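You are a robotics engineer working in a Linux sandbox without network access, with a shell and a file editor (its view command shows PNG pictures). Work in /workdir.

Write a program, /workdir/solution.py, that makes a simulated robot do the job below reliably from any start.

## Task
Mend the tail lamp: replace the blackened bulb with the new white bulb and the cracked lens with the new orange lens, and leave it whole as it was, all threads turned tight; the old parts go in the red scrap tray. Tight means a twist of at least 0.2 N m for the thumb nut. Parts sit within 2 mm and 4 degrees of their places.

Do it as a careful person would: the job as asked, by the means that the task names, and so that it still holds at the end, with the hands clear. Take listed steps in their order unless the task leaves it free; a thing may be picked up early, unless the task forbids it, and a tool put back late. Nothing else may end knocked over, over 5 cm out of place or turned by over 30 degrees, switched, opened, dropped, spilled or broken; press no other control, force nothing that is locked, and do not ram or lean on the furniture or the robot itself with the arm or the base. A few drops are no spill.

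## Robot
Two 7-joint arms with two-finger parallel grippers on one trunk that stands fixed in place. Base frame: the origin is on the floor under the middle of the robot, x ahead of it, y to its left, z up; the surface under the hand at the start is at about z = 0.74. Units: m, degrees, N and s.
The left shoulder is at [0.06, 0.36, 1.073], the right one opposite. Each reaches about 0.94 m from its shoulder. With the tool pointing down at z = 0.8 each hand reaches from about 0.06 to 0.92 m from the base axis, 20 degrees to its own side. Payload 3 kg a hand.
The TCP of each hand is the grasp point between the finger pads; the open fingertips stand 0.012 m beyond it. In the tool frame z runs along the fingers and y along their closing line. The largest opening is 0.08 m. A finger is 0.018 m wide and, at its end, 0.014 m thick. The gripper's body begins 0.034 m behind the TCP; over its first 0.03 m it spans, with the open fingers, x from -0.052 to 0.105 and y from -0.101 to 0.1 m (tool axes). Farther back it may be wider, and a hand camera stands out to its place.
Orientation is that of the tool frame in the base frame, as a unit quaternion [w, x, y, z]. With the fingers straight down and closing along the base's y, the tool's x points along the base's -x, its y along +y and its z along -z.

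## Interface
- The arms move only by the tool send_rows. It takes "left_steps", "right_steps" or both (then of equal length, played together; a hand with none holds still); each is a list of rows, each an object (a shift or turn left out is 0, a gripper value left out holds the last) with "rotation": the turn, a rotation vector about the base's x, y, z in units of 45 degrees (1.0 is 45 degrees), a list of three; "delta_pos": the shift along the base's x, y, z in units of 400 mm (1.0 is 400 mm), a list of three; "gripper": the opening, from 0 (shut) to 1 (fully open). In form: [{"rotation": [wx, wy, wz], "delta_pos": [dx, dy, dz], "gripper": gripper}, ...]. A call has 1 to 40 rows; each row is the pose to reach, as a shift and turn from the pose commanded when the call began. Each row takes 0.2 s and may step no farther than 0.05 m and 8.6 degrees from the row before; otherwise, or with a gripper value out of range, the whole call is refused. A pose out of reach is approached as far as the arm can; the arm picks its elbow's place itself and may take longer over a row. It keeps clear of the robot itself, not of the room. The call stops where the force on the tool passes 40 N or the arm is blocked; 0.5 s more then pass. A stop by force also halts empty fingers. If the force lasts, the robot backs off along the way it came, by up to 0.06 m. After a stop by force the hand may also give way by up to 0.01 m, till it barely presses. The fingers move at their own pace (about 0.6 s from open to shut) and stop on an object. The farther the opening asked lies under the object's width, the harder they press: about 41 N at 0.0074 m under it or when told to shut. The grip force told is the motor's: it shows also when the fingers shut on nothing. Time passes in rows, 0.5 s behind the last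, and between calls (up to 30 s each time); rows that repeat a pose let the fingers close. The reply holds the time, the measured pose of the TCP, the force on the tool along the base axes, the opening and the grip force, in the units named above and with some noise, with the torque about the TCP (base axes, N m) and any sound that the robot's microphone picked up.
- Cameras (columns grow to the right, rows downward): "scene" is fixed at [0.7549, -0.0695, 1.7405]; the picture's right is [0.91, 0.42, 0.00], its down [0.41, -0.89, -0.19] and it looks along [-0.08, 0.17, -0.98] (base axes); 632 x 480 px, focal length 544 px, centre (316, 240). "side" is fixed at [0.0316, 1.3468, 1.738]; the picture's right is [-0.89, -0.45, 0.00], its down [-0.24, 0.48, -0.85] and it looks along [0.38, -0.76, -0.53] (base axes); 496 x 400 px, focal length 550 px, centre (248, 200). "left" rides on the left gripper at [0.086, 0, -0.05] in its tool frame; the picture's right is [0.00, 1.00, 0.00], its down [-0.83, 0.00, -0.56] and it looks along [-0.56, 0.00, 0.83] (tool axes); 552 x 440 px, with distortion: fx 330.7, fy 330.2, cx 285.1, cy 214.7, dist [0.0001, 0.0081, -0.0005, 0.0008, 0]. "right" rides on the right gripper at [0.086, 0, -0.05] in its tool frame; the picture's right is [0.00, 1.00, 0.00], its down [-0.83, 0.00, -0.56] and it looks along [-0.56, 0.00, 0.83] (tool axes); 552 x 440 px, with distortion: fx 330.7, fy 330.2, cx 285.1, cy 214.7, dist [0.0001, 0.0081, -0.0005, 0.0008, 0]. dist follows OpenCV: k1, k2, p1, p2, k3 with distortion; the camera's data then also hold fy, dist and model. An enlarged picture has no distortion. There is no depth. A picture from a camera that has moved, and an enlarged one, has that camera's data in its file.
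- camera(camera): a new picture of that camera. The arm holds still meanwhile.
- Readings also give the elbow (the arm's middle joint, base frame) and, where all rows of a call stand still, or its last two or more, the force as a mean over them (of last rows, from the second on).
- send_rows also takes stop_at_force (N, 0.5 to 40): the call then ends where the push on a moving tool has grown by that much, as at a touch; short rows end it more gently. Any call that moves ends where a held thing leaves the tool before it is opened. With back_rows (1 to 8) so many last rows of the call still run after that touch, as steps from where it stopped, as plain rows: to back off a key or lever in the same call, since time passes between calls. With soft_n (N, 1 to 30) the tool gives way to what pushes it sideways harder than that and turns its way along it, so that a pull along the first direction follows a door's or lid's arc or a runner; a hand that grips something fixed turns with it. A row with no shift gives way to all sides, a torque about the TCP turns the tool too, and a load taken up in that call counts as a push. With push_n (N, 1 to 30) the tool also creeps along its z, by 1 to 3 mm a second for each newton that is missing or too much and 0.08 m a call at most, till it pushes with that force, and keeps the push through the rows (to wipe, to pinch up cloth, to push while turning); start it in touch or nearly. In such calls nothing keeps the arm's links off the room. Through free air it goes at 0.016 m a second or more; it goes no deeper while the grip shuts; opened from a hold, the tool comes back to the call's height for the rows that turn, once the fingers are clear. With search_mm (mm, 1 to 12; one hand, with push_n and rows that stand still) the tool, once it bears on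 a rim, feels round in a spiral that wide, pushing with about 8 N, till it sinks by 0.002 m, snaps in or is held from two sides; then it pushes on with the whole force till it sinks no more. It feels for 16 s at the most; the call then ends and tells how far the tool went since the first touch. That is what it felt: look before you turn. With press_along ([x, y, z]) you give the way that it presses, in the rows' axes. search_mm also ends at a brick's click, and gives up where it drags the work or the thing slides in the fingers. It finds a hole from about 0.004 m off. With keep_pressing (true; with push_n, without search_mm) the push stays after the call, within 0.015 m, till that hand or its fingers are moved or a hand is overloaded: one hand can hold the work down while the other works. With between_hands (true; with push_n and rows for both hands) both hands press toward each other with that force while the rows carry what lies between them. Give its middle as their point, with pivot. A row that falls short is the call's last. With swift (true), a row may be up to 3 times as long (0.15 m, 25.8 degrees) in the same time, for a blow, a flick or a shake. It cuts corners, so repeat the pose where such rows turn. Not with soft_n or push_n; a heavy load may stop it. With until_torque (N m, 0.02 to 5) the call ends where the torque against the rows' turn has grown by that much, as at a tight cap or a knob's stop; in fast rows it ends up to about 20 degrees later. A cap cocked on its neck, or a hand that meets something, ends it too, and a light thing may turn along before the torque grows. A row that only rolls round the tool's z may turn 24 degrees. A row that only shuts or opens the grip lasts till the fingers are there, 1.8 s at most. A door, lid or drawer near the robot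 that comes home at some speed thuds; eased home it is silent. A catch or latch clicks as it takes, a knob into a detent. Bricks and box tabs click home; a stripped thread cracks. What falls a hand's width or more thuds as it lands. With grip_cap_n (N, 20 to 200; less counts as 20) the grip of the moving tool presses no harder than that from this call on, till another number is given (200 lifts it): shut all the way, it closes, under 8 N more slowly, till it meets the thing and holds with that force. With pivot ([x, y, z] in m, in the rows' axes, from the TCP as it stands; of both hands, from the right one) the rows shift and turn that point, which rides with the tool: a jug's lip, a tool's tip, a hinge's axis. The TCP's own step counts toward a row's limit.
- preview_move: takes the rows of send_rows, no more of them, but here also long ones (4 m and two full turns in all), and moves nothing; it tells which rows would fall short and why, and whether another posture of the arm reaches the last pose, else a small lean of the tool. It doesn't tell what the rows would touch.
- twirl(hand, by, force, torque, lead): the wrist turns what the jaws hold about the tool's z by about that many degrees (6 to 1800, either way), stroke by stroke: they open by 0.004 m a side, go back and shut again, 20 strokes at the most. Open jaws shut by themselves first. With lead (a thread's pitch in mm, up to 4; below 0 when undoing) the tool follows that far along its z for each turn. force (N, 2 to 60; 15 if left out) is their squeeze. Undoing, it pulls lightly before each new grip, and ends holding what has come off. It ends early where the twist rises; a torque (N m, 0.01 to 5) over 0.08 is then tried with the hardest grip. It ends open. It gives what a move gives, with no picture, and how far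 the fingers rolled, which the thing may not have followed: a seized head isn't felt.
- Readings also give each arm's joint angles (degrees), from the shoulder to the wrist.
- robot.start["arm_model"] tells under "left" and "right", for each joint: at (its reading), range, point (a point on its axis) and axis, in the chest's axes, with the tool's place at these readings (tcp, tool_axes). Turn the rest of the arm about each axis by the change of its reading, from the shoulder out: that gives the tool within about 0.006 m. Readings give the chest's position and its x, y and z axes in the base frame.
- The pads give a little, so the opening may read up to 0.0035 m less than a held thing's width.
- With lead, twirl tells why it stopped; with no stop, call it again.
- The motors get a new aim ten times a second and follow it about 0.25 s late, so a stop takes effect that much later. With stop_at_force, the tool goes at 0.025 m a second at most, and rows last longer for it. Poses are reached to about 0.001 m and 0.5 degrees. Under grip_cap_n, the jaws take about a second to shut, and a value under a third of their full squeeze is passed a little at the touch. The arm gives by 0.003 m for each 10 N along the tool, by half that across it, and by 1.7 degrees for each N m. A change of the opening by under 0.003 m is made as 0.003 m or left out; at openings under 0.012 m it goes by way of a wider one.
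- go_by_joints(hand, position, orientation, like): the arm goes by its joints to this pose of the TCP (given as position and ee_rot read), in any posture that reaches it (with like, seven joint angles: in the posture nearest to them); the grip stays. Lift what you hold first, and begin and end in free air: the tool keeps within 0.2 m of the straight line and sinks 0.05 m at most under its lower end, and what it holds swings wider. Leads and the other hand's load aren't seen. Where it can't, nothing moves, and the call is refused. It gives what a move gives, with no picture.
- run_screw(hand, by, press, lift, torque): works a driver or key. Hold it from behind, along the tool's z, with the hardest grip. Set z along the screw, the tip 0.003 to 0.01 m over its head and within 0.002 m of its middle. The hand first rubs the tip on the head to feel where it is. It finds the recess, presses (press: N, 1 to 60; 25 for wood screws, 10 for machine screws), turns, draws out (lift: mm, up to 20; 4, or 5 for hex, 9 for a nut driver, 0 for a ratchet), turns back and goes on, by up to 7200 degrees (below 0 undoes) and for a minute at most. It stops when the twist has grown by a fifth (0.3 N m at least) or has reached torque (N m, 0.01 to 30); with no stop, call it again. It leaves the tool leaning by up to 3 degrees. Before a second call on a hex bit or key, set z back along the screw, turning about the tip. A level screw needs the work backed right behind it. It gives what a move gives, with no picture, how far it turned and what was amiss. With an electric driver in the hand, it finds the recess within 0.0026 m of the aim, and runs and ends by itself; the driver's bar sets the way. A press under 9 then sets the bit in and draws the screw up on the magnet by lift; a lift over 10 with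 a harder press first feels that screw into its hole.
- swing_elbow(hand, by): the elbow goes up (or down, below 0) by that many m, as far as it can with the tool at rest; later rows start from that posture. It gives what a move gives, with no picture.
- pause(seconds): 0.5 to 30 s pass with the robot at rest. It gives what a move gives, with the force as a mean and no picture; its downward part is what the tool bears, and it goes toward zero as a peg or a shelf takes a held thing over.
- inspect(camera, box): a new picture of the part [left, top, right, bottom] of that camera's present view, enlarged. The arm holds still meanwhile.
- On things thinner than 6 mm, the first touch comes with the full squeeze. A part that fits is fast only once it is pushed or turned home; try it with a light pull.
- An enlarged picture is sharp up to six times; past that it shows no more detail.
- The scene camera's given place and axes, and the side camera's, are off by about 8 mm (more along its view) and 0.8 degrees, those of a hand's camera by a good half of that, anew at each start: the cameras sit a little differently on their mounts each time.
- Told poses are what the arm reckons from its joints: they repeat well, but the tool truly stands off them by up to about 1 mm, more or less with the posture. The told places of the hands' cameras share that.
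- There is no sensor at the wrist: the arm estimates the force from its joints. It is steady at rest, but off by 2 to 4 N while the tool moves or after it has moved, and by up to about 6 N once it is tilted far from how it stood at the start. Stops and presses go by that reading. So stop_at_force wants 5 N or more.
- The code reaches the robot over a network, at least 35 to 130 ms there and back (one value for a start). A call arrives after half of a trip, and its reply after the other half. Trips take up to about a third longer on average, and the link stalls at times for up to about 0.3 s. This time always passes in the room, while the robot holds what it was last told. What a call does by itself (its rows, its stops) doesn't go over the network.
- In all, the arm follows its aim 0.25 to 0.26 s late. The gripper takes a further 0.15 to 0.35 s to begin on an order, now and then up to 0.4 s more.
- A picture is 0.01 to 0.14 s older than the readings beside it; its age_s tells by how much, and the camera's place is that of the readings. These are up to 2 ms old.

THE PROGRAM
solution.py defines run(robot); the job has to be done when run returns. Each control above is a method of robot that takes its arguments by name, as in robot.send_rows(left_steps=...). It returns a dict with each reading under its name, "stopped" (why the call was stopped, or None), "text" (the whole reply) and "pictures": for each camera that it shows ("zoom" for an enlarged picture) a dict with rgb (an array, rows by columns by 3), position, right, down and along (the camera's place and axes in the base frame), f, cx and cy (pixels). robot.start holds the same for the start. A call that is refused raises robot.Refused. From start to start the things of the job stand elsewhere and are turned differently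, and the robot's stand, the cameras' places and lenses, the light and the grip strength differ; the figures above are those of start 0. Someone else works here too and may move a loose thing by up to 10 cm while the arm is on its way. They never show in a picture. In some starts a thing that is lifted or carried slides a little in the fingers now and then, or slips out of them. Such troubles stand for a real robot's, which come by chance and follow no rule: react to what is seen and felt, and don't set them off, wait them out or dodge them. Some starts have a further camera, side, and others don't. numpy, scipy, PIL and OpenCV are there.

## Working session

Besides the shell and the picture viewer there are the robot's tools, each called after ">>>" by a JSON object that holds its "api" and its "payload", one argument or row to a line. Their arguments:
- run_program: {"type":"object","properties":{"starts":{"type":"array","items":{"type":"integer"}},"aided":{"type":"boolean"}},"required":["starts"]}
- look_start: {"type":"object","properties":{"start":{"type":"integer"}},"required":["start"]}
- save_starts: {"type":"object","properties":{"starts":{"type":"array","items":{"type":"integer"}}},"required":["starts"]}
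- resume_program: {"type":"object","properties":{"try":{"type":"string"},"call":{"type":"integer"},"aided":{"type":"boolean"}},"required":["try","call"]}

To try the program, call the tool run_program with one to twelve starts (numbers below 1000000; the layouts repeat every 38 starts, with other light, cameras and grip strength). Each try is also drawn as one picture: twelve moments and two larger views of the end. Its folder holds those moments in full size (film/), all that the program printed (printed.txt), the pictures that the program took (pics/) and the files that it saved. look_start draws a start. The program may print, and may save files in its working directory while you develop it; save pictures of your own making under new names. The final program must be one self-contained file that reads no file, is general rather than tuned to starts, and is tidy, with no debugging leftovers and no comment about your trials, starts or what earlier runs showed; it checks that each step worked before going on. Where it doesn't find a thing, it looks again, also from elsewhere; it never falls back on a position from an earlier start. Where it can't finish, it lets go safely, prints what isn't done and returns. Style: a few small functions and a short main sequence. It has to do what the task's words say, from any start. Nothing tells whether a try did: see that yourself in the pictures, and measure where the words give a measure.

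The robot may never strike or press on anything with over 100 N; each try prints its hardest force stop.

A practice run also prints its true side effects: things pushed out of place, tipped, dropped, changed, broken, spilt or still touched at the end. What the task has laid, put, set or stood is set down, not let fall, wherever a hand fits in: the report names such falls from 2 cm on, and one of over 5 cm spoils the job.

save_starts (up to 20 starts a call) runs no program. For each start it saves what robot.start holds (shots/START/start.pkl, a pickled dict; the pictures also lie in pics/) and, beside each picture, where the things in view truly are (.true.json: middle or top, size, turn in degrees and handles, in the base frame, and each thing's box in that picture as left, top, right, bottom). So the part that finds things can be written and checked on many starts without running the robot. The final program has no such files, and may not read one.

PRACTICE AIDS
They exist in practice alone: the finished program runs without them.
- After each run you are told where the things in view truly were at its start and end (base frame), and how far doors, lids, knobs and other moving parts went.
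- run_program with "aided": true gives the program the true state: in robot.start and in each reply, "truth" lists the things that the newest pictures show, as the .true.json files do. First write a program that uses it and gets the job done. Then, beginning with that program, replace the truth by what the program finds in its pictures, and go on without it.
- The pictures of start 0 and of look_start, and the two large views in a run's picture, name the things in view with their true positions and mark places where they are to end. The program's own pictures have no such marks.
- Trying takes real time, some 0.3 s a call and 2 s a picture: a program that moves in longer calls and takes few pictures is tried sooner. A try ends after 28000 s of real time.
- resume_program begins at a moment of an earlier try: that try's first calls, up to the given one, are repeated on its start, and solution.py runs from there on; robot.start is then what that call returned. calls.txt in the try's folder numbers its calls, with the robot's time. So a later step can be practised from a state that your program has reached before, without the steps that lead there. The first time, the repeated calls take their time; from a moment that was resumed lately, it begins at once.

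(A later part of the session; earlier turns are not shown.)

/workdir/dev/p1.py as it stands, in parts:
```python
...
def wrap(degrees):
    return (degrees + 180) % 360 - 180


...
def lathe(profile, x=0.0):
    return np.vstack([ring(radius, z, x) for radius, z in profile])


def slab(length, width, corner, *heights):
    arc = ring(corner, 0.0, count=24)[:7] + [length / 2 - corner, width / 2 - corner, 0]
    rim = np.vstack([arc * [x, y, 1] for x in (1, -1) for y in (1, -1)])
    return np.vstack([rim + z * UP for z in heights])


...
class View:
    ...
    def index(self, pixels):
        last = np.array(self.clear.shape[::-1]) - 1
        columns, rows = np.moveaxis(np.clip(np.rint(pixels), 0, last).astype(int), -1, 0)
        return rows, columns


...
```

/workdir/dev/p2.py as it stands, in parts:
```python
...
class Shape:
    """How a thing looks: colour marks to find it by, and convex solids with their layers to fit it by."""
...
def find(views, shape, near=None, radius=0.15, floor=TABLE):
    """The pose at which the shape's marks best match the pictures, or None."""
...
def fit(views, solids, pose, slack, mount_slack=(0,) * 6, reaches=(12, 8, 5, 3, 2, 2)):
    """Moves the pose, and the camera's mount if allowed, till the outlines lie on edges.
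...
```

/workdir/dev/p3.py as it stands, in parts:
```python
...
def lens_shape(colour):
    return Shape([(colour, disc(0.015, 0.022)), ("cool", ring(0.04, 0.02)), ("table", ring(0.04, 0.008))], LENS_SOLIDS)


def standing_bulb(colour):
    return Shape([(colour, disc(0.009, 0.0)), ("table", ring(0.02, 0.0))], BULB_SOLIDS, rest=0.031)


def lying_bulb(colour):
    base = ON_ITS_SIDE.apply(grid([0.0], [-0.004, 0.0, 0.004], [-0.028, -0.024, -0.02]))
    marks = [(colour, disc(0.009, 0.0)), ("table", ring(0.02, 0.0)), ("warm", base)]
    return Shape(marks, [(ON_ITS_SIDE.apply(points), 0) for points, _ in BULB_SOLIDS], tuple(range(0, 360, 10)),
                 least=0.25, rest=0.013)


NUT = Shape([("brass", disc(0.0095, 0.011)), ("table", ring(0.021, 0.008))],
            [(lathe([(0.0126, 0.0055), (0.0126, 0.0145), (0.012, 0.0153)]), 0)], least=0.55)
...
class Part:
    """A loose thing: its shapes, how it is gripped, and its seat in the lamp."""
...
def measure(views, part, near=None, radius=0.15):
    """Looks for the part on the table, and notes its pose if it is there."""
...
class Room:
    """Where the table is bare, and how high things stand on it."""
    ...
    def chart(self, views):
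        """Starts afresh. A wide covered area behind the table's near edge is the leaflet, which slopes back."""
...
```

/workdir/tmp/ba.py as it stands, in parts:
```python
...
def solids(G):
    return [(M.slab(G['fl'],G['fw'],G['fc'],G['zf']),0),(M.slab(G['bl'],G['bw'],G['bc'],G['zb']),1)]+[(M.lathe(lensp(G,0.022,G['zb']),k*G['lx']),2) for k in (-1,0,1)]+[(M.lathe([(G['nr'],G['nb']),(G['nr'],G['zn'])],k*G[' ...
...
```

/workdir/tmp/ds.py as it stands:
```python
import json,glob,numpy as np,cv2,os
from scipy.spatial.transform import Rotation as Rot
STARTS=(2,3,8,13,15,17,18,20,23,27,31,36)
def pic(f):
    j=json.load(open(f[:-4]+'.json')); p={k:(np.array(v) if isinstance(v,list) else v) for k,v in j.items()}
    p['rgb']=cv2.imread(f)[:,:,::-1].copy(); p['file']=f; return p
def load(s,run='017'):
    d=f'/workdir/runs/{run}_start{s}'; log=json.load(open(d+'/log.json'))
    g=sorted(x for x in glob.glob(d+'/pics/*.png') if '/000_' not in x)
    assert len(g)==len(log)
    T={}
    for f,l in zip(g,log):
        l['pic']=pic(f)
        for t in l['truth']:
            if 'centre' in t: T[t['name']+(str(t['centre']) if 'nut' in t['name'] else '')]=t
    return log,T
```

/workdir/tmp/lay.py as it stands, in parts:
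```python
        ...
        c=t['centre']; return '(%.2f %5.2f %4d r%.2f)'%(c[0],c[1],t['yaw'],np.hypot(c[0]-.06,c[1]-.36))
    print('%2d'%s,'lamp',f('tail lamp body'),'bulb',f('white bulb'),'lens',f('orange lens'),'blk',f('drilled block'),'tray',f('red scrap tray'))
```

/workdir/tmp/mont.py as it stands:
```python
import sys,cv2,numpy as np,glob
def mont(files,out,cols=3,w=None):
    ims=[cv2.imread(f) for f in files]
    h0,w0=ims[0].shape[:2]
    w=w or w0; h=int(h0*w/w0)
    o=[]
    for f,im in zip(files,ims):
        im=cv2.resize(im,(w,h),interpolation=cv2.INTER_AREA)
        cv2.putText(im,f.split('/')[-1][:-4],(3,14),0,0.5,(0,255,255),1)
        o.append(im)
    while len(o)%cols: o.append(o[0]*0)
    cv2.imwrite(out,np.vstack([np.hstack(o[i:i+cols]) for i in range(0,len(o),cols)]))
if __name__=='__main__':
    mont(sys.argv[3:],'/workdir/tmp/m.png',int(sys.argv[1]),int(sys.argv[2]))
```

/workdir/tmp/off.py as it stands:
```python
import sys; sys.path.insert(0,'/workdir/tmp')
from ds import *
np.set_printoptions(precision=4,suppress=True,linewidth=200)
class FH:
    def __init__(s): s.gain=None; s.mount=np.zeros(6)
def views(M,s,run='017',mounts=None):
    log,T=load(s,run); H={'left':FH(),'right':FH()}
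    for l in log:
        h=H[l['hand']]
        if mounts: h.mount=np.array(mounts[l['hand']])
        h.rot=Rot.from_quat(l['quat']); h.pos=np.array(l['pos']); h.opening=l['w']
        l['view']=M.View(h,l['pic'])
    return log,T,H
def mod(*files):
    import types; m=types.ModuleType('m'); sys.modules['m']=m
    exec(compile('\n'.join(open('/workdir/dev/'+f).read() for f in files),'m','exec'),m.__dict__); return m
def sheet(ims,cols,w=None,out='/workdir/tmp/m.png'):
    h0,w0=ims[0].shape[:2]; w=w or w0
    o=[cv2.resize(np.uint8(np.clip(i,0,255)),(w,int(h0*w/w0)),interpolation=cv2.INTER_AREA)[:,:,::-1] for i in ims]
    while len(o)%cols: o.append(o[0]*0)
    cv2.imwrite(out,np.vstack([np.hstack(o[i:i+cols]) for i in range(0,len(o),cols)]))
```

```bash
cd /workdir && cat dev/e4.py dev/e5.py dev/e6.py dev/e7.py dev/e12.py; ls runs/014_start35/pics runs/015_start35/pics runs/016_start35/pics | tr '\n' ' '; cut -c1-200 runs/016_start35/printed.txt | tail -50
```

```text
def strokes(H,n,sign=1):
    rows=[];z=0
    for j in range(n):
        rows.append(((0,0,z),(0,0,0),0.021))
        z+=0.00022*sign
        rows+=[((0,0,z),(0,0,a*sign),0.021) for a in (20,40,60,80)]
        rows.append(((0,0,z),(0,0,80*sign),0.032))
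        rows+=[((0,0,z),(0,0,a*sign),0.032) for a in (60,40,20,0)]
    H.rows(rows,'strokes')
def run(robot):
    L,R,st=setup(robot)
    L.look()
    b=things(st,'tail lamp body')[0]; c=np.array(b['centre']); u=unit(b['yaw']); yaw=b['yaw']
    L.shift(d=(0,0,0.04)); L.go([0.50,0.18,0.86],down(-100)); L.look()
    L.go([0.50,0.18,0.765]); L.shift(d=(0,0,-0.02),stop_at_force=6); L.grip(0.036,1); L.shift(d=(0,0,0.1))
    nut=c+0.106*u; nut[2]=0.7855
    L.go(nut+Z*0.06,down(yaw-40));L.go(nut+Z*0.06,down(yaw-40))
    L.go(nut+Z*0.007,step=0.02,hold=1); L.go(nut+Z*0.007,down(yaw-40),hold=1)
    for k in range(5): strokes(L,4)
    for k in range(12):
        L.grip(0.0,1)
        L.shift(d=(0,0,0.003),hold=1,tag='pull')
        if L.get('force')[2]>-3: 
            L.shift(d=(0,0,0.05)); L.look(); show(st,'nut'); break
        L.shift(d=(0,0,-0.003))
        strokes(L,1)
    L.go([0.47,-0.10,0.86],down(-100))
    L.go([0.47,-0.10,0.765]); L.shift(d=(0,0,-0.02),stop_at_force=6); L.grip(0.036,1); L.shift(d=(0,0,0.1))
    L.go([*c[:2],0.88],down(yaw),g=0.075); L.look()
    L.go([*c[:2],0.83],down(yaw));L.go([*c[:2],0.7815],down(yaw),step=0.02,hold=1); L.look()
    L.grip(0.0,1); L.shift(d=(0,0,0.01),step=0.005,hold=2);L.look(); show(st,'bezel','lens'); L.shift(d=(0,0,0.06),step=0.02,hold=2); L.look(); show(st,'bezel','lens')
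    L.go([0.47,0.035,0.85]); L.go([0.47,0.035,0.765]); L.shift(d=(0,0,-0.02),stop_at_force=6); L.grip(0.075,1); L.shift(d=(0,0,0.12))
    L.go([*c[:2],0.90],down(yaw+90)); L.look()
    for k,spot in ((-1,[0.66,0.08]),(0,[0.66,0.01]),(1,[0.66,-0.06])):
        p=c+0.0625*k*u
        L.go([*p[:2],0.85],down(yaw),g=0.062); L.go([*p[:2],0.787],down(yaw),step=0.02,hold=1)
        L.grip(0.0,1); L.shift(d=(0,0,0.005),step=0.005,hold=2); L.shift(d=(0,0,0.06),step=0.02,hold=2); L.look(); show(st,'lens','bulb')
        L.go([*spot,0.85]); L.go([*spot,0.775]);L.shift(d=(0,0,-0.02),stop_at_force=6); L.grip(0.062,1); L.shift(d=(0,0,0.09))
    L.go([*c[:2],0.88],down(yaw+90),g=0.08); L.look(); L.zoom([150,100,400,300]); show(st)
def run(robot):
    L,R,st=setup(robot)
    L.look()
    b=things(st,'tail lamp body')[0]; c=np.array(b['centre']); u=unit(b['yaw']); yaw=b['yaw']
    p=np.array(things(st,'blackened bulb')[0]['centre'])
    L.go([*p[:2],0.83],down(yaw),g=0.036); L.go([*p[:2],0.782],down(yaw),step=0.02,hold=1); L.look()
    L.grip(0.0,1,grip_cap_n=20)
    for k in range(6):
        L.shift(d=(0,0,0.001),hold=3,tag='pull')
    L.look(); show(st,'bulb','body')
    if L.get('force')[2]<-5:
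        L.shift(d=(0,0,-0.005),hold=3,tag='back')
        for k in range(4):
            L.shift(w=(0,0,15),hold=3,tag='turn',until_torque=0.3)
        L.look(); show(st,'bulb','body')
def run(robot):
    L,R,st=setup(robot)
    L.shift(d=(0,0,-0.006),hold=3,tag='back')
    for k in range(6):
        L.shift(w=(0,0,15),hold=3,tag='turn',until_torque=0.4)
    L.look(); show(st,'black','body')
    L.shift(d=(0,0,0.004),hold=3,tag='pull'); L.look(); show(st,'black','body')
    if L.get('force')[2]<-2.5:
        L.shift(d=(0,0,-0.004),hold=3,tag='back')
        for k in range(8):
            L.grip(0.034,1); L.shift(w=(0,0,-180),turn=22); L.grip(0.0,1); L.shift(w=(0,0,180),turn=22,hold=2,tag='turn')
            L.shift(d=(0,0,0.004),hold=3,tag='pull'); L.look(); show(st,'black','body')
            if L.get('force')[2]>-2: break
            L.shift(d=(0,0,-0.0035),hold=3,tag='back')
def run(robot):
    L,R,st=setup(robot)
    L.look()
    b=things(st,'tail lamp body')[0]; c=np.array([0.5715,0.026,0.766]); u=unit(b['yaw']); yaw=b['yaw']
    for k,spot in ((0,[0.6605,0.01]),(1,[0.6605,-0.0597])):
        p=c+0.0625*k*u
        L.go([*spot,0.85],down(yaw),g=0.062); L.go([*spot,0.765],down(yaw),step=0.02,hold=1); L.grip(0,1); L.shift(d=(0,0,0.07))
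        L.go([*p[:2],0.83],down(yaw)); L.go([*p[:2],0.797],down(yaw),step=0.02,hold=1); L.shift(d=(0,0,-0.02),stop_at_force=6,step=0.002); L.grip(0.062,1); L.shift(d=(0,0,0.06))
    L.look(); show(st,'lens','body')
    p=np.array(things(st,'blackened bulb')[0]['centre'])
    L.go([*p[:2],0.83],down(yaw),g=0.036); L.go([*p[:2],0.782],down(yaw),step=0.02,hold=1)
    L.grip(0.0,1,grip_cap_n=30)
    q=c+0.0625*u
    R.go([*(q+0.05*u)[:2],0.9],down(yaw+180),g=0.0)
    R.go([*q[:2],0.83],down(yaw+180),step=0.01); R.go([*q[:2],0.816],down(yaw+180),step=0.01)
    r=R.rows([((0,0,0),(0,0,0),None)]*10,'press',push_n=28,keep_pressing=True); print(r['text'])
    robot.camera(camera='scene'); robot.camera(camera='side')
    for k in range(14):
        L.shift(d=(0,0,0.0015),hold=2,tag='pull'); print('     R',R.pos,R.get('force'))
    L.look(); show(st,'bulb','body')
def run(robot):
    L,R,st=setup(robot)
    P=np.array([0.5,0.36,0])
    L.go(at(P,0.84),0,lean(0,0),tag='turned'); L.go(at(P,0.82),0,lean(0,-55),tag='leaned'); print(L.get('joint angles'),L.get('elbow')); L.look(); show(st,'white bulb'); robot.camera(camera='side')
    L.go(at(P,0.79),0,lean(0,-55)); L.shift((0,0,-0.025),step=0.002,stop_at_force=5,tag='touch'); L.look(); show(st,'white bulb'); robot.camera(camera='side')
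    L.grip(0.045); L.shift(-0.03*L.rot.apply(Z)+0.03*Z); L.go(at(P,0.85),0); L.look(); show(st,'white bulb')
    b=near(st,'white bulb',P)
    L.go(at(b,0.80),-99,g=0.04); L.go(at(b,0.785),-99,tag='a'); L.go(at(b,0.776),-99,tag='b'); L.grip(0,grip_cap_n=25,tag='grip'); L.shift((0,0,0.06)); L.look(); show(st,'white bulb')
    S=np.array([0.571,0.027,0])-0.0625*unit(-99)
    L.go(at(S,0.84),-99,tag='over'); L.go(at(S,0.815),-99,tag='a');L.go(at(S,0.807),-99,tag='b'); L.look(); show(st,'white bulb')
    L.shift((0,0,-0.03),step=0.002,stop_at_force=6,tag='in'); L.look(); show(st,'white bulb')
    for k in range(5):
        r=L.shift((0,0,-0.0015),hold=2,tag='push'); print(L.get('mean force'))
        if r.get('heard') or L.get('force')[2]>25: break
    L.look(); show(st,'white bulb')
    L.shift((0,0,0.003),hold=2,tag='ease')
    L.grip(0.036); L.shift((0,0,0.06)); L.look(); show(st,'white bulb')
runs/014_start35/pics: 325_left.json 325_left.png 331_left.json 331_left.png 337_right.json 337_right.png 344_right.json 344_right.png 347_left.json 347_left.png 351_left.json 351_left.png 353_left.json 353_left.png 358_left.json 358_left.png 359_side.json 359_side.png 362_left.json 362_left.png 365_left.json 365_left.png  runs/015_start35/pics: 356_left.json 356_left.png 357_side.json 357_side.png 360_left.json 360_left.png 361_side.json 361_side.png 366_left.json 366_left.png 372_left.json 372_left.png 376_left.json 376_left.png 378_left.json 378_left.png 385_left.json 385_left.png 389_left.json 389_left.png  runs/016_start35/pics: 390_left.json 390_left.png 393_left.json 393_left.png 401_left.json 401_left.png 406_left.json 406_left.png 414_side.json 414_side.png 415_right.json 415_right.png 420_left.json 420_left.png 432_left.json 432_left.png 435_left.json 435_left.png 442_left.json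 442_left.png 447_left.json 447_left.png 449_left.json 449_left.png 455_left.json 455_left.png 458_left.json 458_left.png 460_left.json 460_left.png 463_left.json 463_left.png 465_left.json 465_left.png 473_left.json 473_left.png 475_left.json 475_left.png 477_left.json 477_left.png 481_left.json 481_left.png 483_left.json 483_left.png 491_left.json 491_left.png 493_left.json 493_left.png 495_left.json 495_left.png 498_left.json 498_left.png pull l 526.2 [0.583  0.0913 0.7906] -99.0 [-1.4  0.4] F [1.1, 1.0, -2.0] w 0.0241 27.8 ['heard: pop']
[-0.2, -0.7, 2.8]
     tail lamp body [0.572, 0.03, 0.766] y-99 t0 | white bulb [0.582, 0.091, 0.775] y-14 t1
rest l 531.8 [0.5827 0.091  0.7846] -99.2 [-1.6  0.5] F [-2.1, -0.3, 3.1] w 0.0239 27.5 ["stopped in row 6 (left hand): the force on the tool changed by as much as was asked; the commanded pose now li
push l 532.8 [0.583  0.091  0.7844] -99.2 [-1.7  0.4] F [-2.7, 0.2, 6.5] w 0.0239 27.7 
push l 533.8 [0.5831 0.0909 0.7842] -99.1 [-1.5  0.4] F [-3.4, 2.4, 10.9] w 0.0239 27.8 
push l 534.7 [0.5831 0.0909 0.7841] -99.1 [-1.7  0.2] F [-3.4, 1.9, 14.7] w 0.0241 27.2 
push l 535.7 [0.5831 0.0912 0.7831] -99.1 [-1.7  0.2] F [-6.7, 4.7, 18.7] w 0.0241 27.6 ['heard: snap']
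     tail lamp body [0.572, 0.029, 0.766] y-99 t0 | white bulb [0.582, 0.091, 0.768] y-14 t0
lens l 546.6 [0.7058 0.149  0.7651] -98.8 [ 0.  -0.6] F [-2.2, -0.6, 1.1] w 0.0439 25.0 
     orange lens [0.581, 0.089, 0.819] y154 t1
seat l 553.3 [0.5813 0.0892 0.793 ] -99.2 [-0.2 -0.1] F [-1.9, -0.9, 0.9] w 0.0439 25.4 ["stopped in row 6 (left hand): the force on the tool changed by as much as was asked; the commanded pose now li
     orange lens [0.582, 0.09, 0.782] y157 t0
     chrome bezel [0.471, 0.034, 0.745] y-100 t0
at bezel l 559.3 [0.4719 0.0347 0.7671] -100.1 [-0.  -0.2] F [-1.7, -0.4, 1.8] w 0.0758 0.0 ["stopped in row 3 (left hand): the force on the tool changed by as much as was asked; the commanded pose no
bezel l 561.3 [0.4714 0.0338 0.7671] -100.0 [-0.1 -0.2] F [-0.9, -0.3, 2.0] w 0.0 31.0 
     tail lamp body [0.572, 0.029, 0.766] y-99 t0 | chrome bezel [0.471, 0.034, 0.745] y-100 t0
bezel seat l 566.1 [0.5711 0.0267 0.8147] -99.7 [0.  0.2] F [-2.1, 0.3, -0.4] w 0.0 31.2 ["stopped in row 6 (left hand): the force on the tool changed by as much as was asked; the commanded pose now l
     tail lamp body [0.572, 0.029, 0.766] y-99 t0 | chrome bezel [0.471, 0.034, 0.745] y-100 t0
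     tail lamp body [0.572, 0.029, 0.766] y-99 t0 | chrome bezel [0.471, 0.034, 0.745] y-100 t0
nut l 574.7 [0.5003 0.1812 0.7543] -99.3 [-0.1  0.2] F [-0.5, -1.0, 0.8] w 0.0241 24.4 
over l 580.8 [0.5898 0.1307 0.8121] -99.3 [ 0.2 -0.3] F [-2.4, 2.0, 1.7] w 0.0233 25.4 
     thumb nut [0.589, 0.131, 0.805] y14 t1 | thumb nut [0.469, -0.101, 0.747] y-23 t0
on stud l 582.6 [0.5895 0.1309 0.8067] -99.3 [ 0.2 -0.3] F [-2.0, 0.4, 0.9] w 0.0233 25.5 ["stopped in row 6 (left hand): the force on the tool changed by as much as was asked; the commanded pose now 
     thumb nut [0.589, 0.132, 0.799] y14 t1 | thumb nut [0.469, -0.101, 0.747] y-23 t0
search l 587.1 [0.5895 0.1339 0.7989] -99.2 [-0.1  0.1] F [-1.3, -1.4, 1.9] w 0.0233 25.1 ['the left tool went since the first touch: [-0.0003, 0.003, -0.0077]', 'stopped in row 3 (left hand): it sank
731]
left joints allow a turn about the tool's z of: [170.0, -230.0]
the left tool went since the first touch: [-0.0003, 0.003, -0.0077]
chest position: [0.0, 0.0001, 1.0728]
chest axes: [[1.0, 0.0, 0.0], [0.0, 1.0, 0.0], [0.0, 0.0, 1.0]]
stops so far: 1, the hardest at 47 N
stopped in row 3 (left hand): it sank and bears again, or is held from two sides; the commanded pose is now the measured one
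     thumb nut [0.589, 0.134, 0.792] y14 t0 | thumb nut [0.469, -0.101, 0.747] y-23 t0
     tail lamp body [0.572, 0.03, 0.766] y-99 t0 | thumb nut [0.589, 0.134, 0.792] y14 t0 | thumb nut [0.469, -0.101, 0.747] y-23 t0
nut l 595.9 [ 0.4696 -0.1014  0.7543] -99.2 [0.  0.2] F [-2.1, -0.5, 1.5] w 0.0241 24.9 
over l 599.8 [ 0.5535 -0.0791  0.8122] -99.4 [-0.2  0. ] F [-2.6, 0.5, -0.5] w 0.0241 24.2 
     thumb nut [0.589, 0.134, 0.792] y14 t0 | thumb nut [0.553, -0.079, 0.805] y-23 t0
on stud l 601.4 [ 0.5537 -0.0788  0.8061] -99.3 [-0.1  0.1] F [-2.3, 0.3, -0.4] w 0.0241 24.8 ["stopped in row 5 (left hand): the force on the tool changed by as much as was asked; the commanded pose 
     thumb nut [0.589, 0.134, 0.792] y14 t0 | thumb nut [0.553, -0.078, 0.799] y-24 t0
search l 606.0 [ 0.5545 -0.0763  0.7981] -99.4 [-0.2  0. ] F [0.2, 0.7, 0.3] w 0.0233 25.0 ['the left tool went since the first touch: [0.0012, 0.0032, -0.0075]', 'stopped in row 3 (left hand): it san
731]
left joints allow a turn about the tool's z of: [180.0, -200.0]
the left tool went since the first touch: [0.0012, 0.0032, -0.0075]
chest position: [0.0, 0.0001, 1.0728]
chest axes: [[1.0, 0.0, 0.0], [0.0, 1.0, 0.0], [0.0, 0.0, 1.0]]
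stops so far: 1, the hardest at 47 N
stopped in row 3 (left hand): it sank and bears again, or is held from two sides; the commanded pose is now the measured one
     thumb nut [0.589, 0.134, 0.792] y14 t0 | thumb nut [0.554, -0.075, 0.792] y-32 t0
     tail lamp body [0.571, 0.029, 0.766] y-99 t0 | thumb nut [0.589, 0.134, 0.792] y14 t0 | thumb nut [0.554, -0.075, 0.792] y-32 t0
```

```bash
cd /workdir && P=runs/016_start35/pics; python3 tmp/mont.py 3 552 runs/014_start35/pics/325_left.png runs/014_start35/pics/331_left.png runs/015_start35/pics/378_left.png $P/401_left.png $P/447_left.png $P/475_left.png $P/455_left.png $P/483_left.png $P/498_left.png
```

```text
(no output)
```

View /workdir/tmp/m.png

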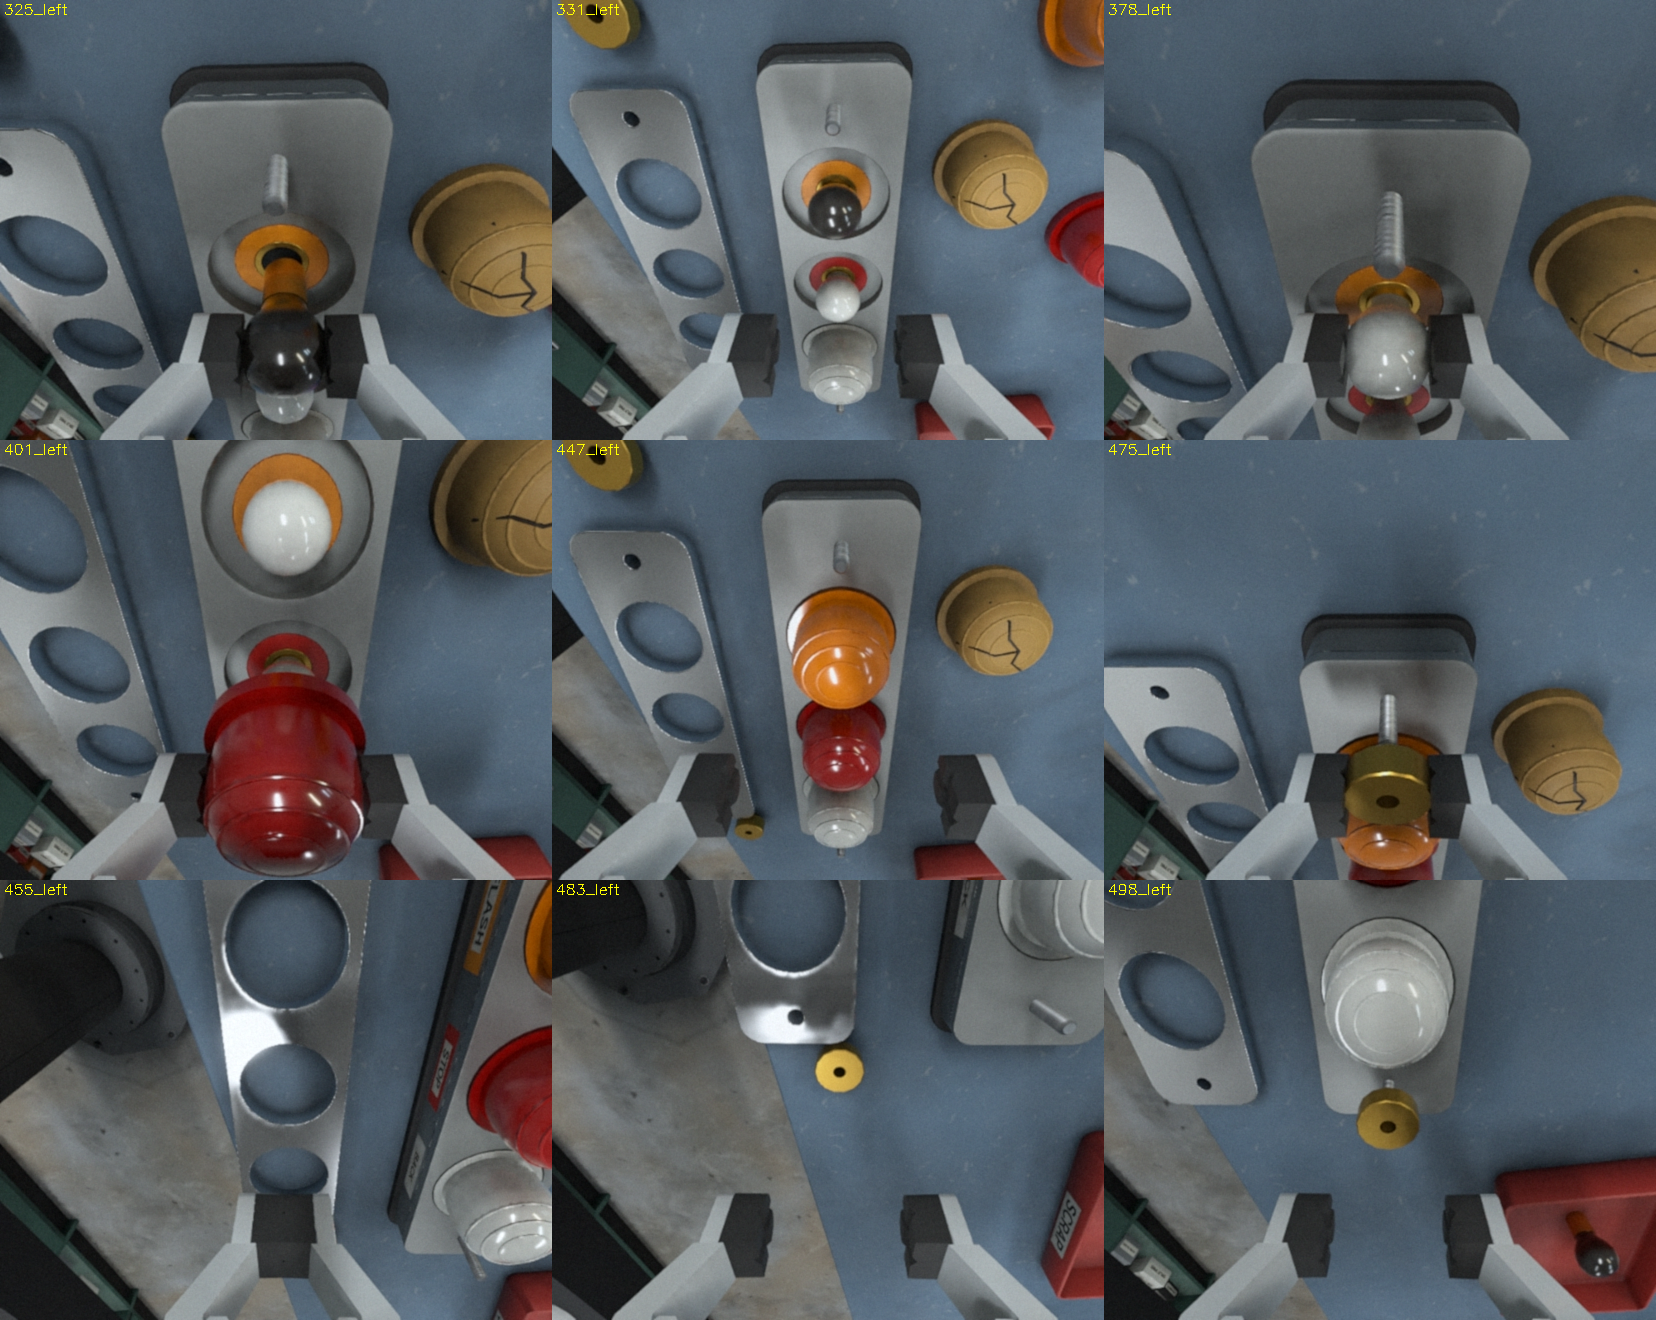

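```bash
cd /workdir && sed -i 's/    def __init__(s): s.gain=None; s.mount=np.zeros(6)/&\n    def load_solids(s): return []/' tmp/off.py && cat > tmp/t1.py <<'E'
from off import *
import time
M=mod('p1.py','p2.py','p3.py')
def lamp_solids():
    return [(M.slab(0.248,0.064,0.01,M.FACE),0),(M.slab(0.24,0.057,0.012,M.BEZEL_TOP),1)]+[(M.lathe([(0.023,M.BEZEL_TOP)]+[(r,z+0.022) for r,z in M.LENS_DOME],x),2) for x in (M.SOCKET,0,-M.SOCKET)]+[(M.NUT.solids[0][0]+[x,0,M.BEZEL_TOP],2) for x in (-M.STUD,M.STUD)]
ims=[]
for s in STARTS:
    log,T,H=views(M,s); t=T['tail lamp body']
    V=[l['view'] for l in log if l['tag']=='survey' and l['hand']=='left']
    t0=time.time()
    p=M.find(V,M.Shape(M.LAMP_MARKS,[],tuple(range(0,360,4)),0.3)); t1=time.time()-t0
    if p is None: print(s,'no lamp'); continue
    p2,_,q=M.fit(V,lamp_solids(),p,[.01,.01,0,5,0,0])
    C=[l['view'] for l in log if l['tag']=='calib' and l['hand']=='left']
    p3,m,q=M.fit(C,lamp_solids()[2:],p2,[.008,.008,0,3,0,0],[.004]*3+[.5]*3,reaches=(24,20,16,12,8,5,3)); H['left'].mount=m
    p3,m,q=M.fit(C+V,lamp_solids(),p3,[.005,.005,0,3,0,0],[.004]*3+[.5]*3); H['left'].mount=m
    e=lambda p,t: ((p[:2]-t['centre'][:2])*1000).round(1).tolist()+[round(M.wrap(p[3]-t['yaw']),1)]
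    out=[s,'lamp',e(p,t),e(p3,t),round(q,2),round(t1,1)]
    for n,sh in (('orange lens',[M.lens_shape('orange')]),('white bulb',[M.standing_bulb('pale'),M.lying_bulb('pale')]),('red scrap tray',[M.TRAY])):
        P=M.Part(n,sh); t0=time.time()
        VV=V if 'tray' not in n else [l['view'] for l in log if l['tag']=='survey']
        ok=M.measure(VV,P); out+=[n[:6],e(P.pose,T[n]) if ok else None,sh.index(P.shape),round(time.time()-t0,1)]
    print(*out)
    R=M.Room(); R.chart(V); im=np.dstack([R.bare*160,R.bare*160,R.bare*160+R.tall*900])[::-1,::-1]; ims.append(im)
sheet(ims,4,480)
E
cd tmp && python3 t1.py
```

```text
2 lamp [-2.7, -3.7, np.float64(2.0)] [-0.5, 0.5, np.float64(0.3)] 0.9 0.4 orange [-0.6, 0.7, np.float64(26.0)] 0 0.1 white  [-0.2, -9.1, np.float64(61.1)] 1 4.6 red sc None 0 0.3
3 lamp [5.0, 3.0, np.float64(0.0)] [-1.2, 0.4, np.float64(-0.3)] 0.93 1.1 orange [-0.1, 0.9, np.float64(-5.0)] 0 0.1 white  [-9.2, -5.2, np.float64(61.2)] 1 2.3 red sc None 0 0.4
8 lamp [-5.5, 4.5, np.float64(4.0)] [1.2, -0.8, np.float64(-0.3)] 0.87 0.7 orange [0.5, -0.8, np.float64(-64.0)] 0 0.1 white  [8.9, 3.1, np.float64(56.6)] 1 4.4 red sc [7.4, -6.8, np.float64(-179.5)] 0 0.4
13 lamp [8.0, 4.0, np.float64(2.0)] [0.3, -1.1, np.float64(0.1)] 0.85 0.3 orange [1.2, -1.7, np.float64(3.0)] 0 0.1 white  [-6.1, 4.6, np.float64(59.3)] 1 5.5 red sc [-3.7, -9.5, np.float64(179.3)] 0 0.3
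15 lamp [6.7, 0.9, np.float64(2.0)] [0.8, -0.5, np.float64(0.2)] 0.87 0.4 orange [0.6, -0.6, np.float64(-34.0)] 0 0.1 white  [9.2, -1.5, np.float64(61.8)] 1 4.8 red sc [-12.4, -1.4, np.float64(179.9)] 0 0.3
17 lamp [-3.0, 1.0, np.float64(-3.0)] [-0.7, -0.7, np.float64(0.1)] 0.9 1.2 orange [1.0, -1.5, np.float64(29.0)] 0 0.1 white  [5.6, 6.3, np.float64(57.1)] 1 3.6 red sc [-0.8, -1.1, np.float64(179.5)] 0 0.3
18 lamp [-1.4, 0.4, np.float64(0.0)] [-0.4, -0.7, np.float64(-0.3)] 0.91 0.5 orange [0.1, -0.4, np.float64(-135.0)] 0 0.1 white  [-9.7, 1.0, np.float64(59.3)] 1 4.2 red sc [1.1, -5.9, np.float64(-179.7)] 0 0.3
20 lamp [0.6, 1.8, np.float64(0.0)] [0.9, 0.6, np.float64(-0.4)] 0.91 0.1 orange [1.2, 0.3, np.float64(168.0)] 0 0.1 white  [9.4, -4.1, np.float64(54.4)] 1 4.4 red sc [-0.1, -0.6, np.float64(179.6)] 0 0.3
23 lamp [-0.7, -2.8, np.float64(-1.0)] [-0.7, -0.9, np.float64(0.2)] 0.89 0.6 orange [-0.7, -1.3, np.float64(70.0)] 0 0.1 white  [-3.2, -9.8, np.float64(54.0)] 1 3.7 red sc [0.6, 0.3, np.float64(-179.3)] 0 0.3
27 lamp [-5.3, 2.8, np.float64(-1.0)] [-0.3, -0.7, np.float64(0.5)] 0.86 0.5 orange [0.3, -2.2, np.float64(-154.0)] 0 0.1 white  [-1.2, -11.0, np.float64(56.2)] 1 4.7 red sc [5.3, -0.7, np.float64(179.9)] 0 0.3
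31 lamp [-2.0, -2.8, np.float64(-1.0)] [1.2, 0.2, np.float64(-0.2)] 0.86 0.4 orange [2.0, -0.0, np.float64(-45.0)] 0 0.1 white  [-3.1, -8.2, np.float64(67.7)] 1 3.4 red sc [3.9, 0.8, np.float64(-179.3)] 0 0.3
36 lamp [3.2, 2.4, np.float64(2.0)] [-0.7, -0.0, np.float64(-0.0)] 0.88 1.1 orange [0.1, -0.5, np.float64(29.0)] 0 0.1 white  [7.9, 3.4, np.float64(58.1)] 1 4.1 red sc [-1.3, -1.1, np.float64(180.0)] 0 0.4
```

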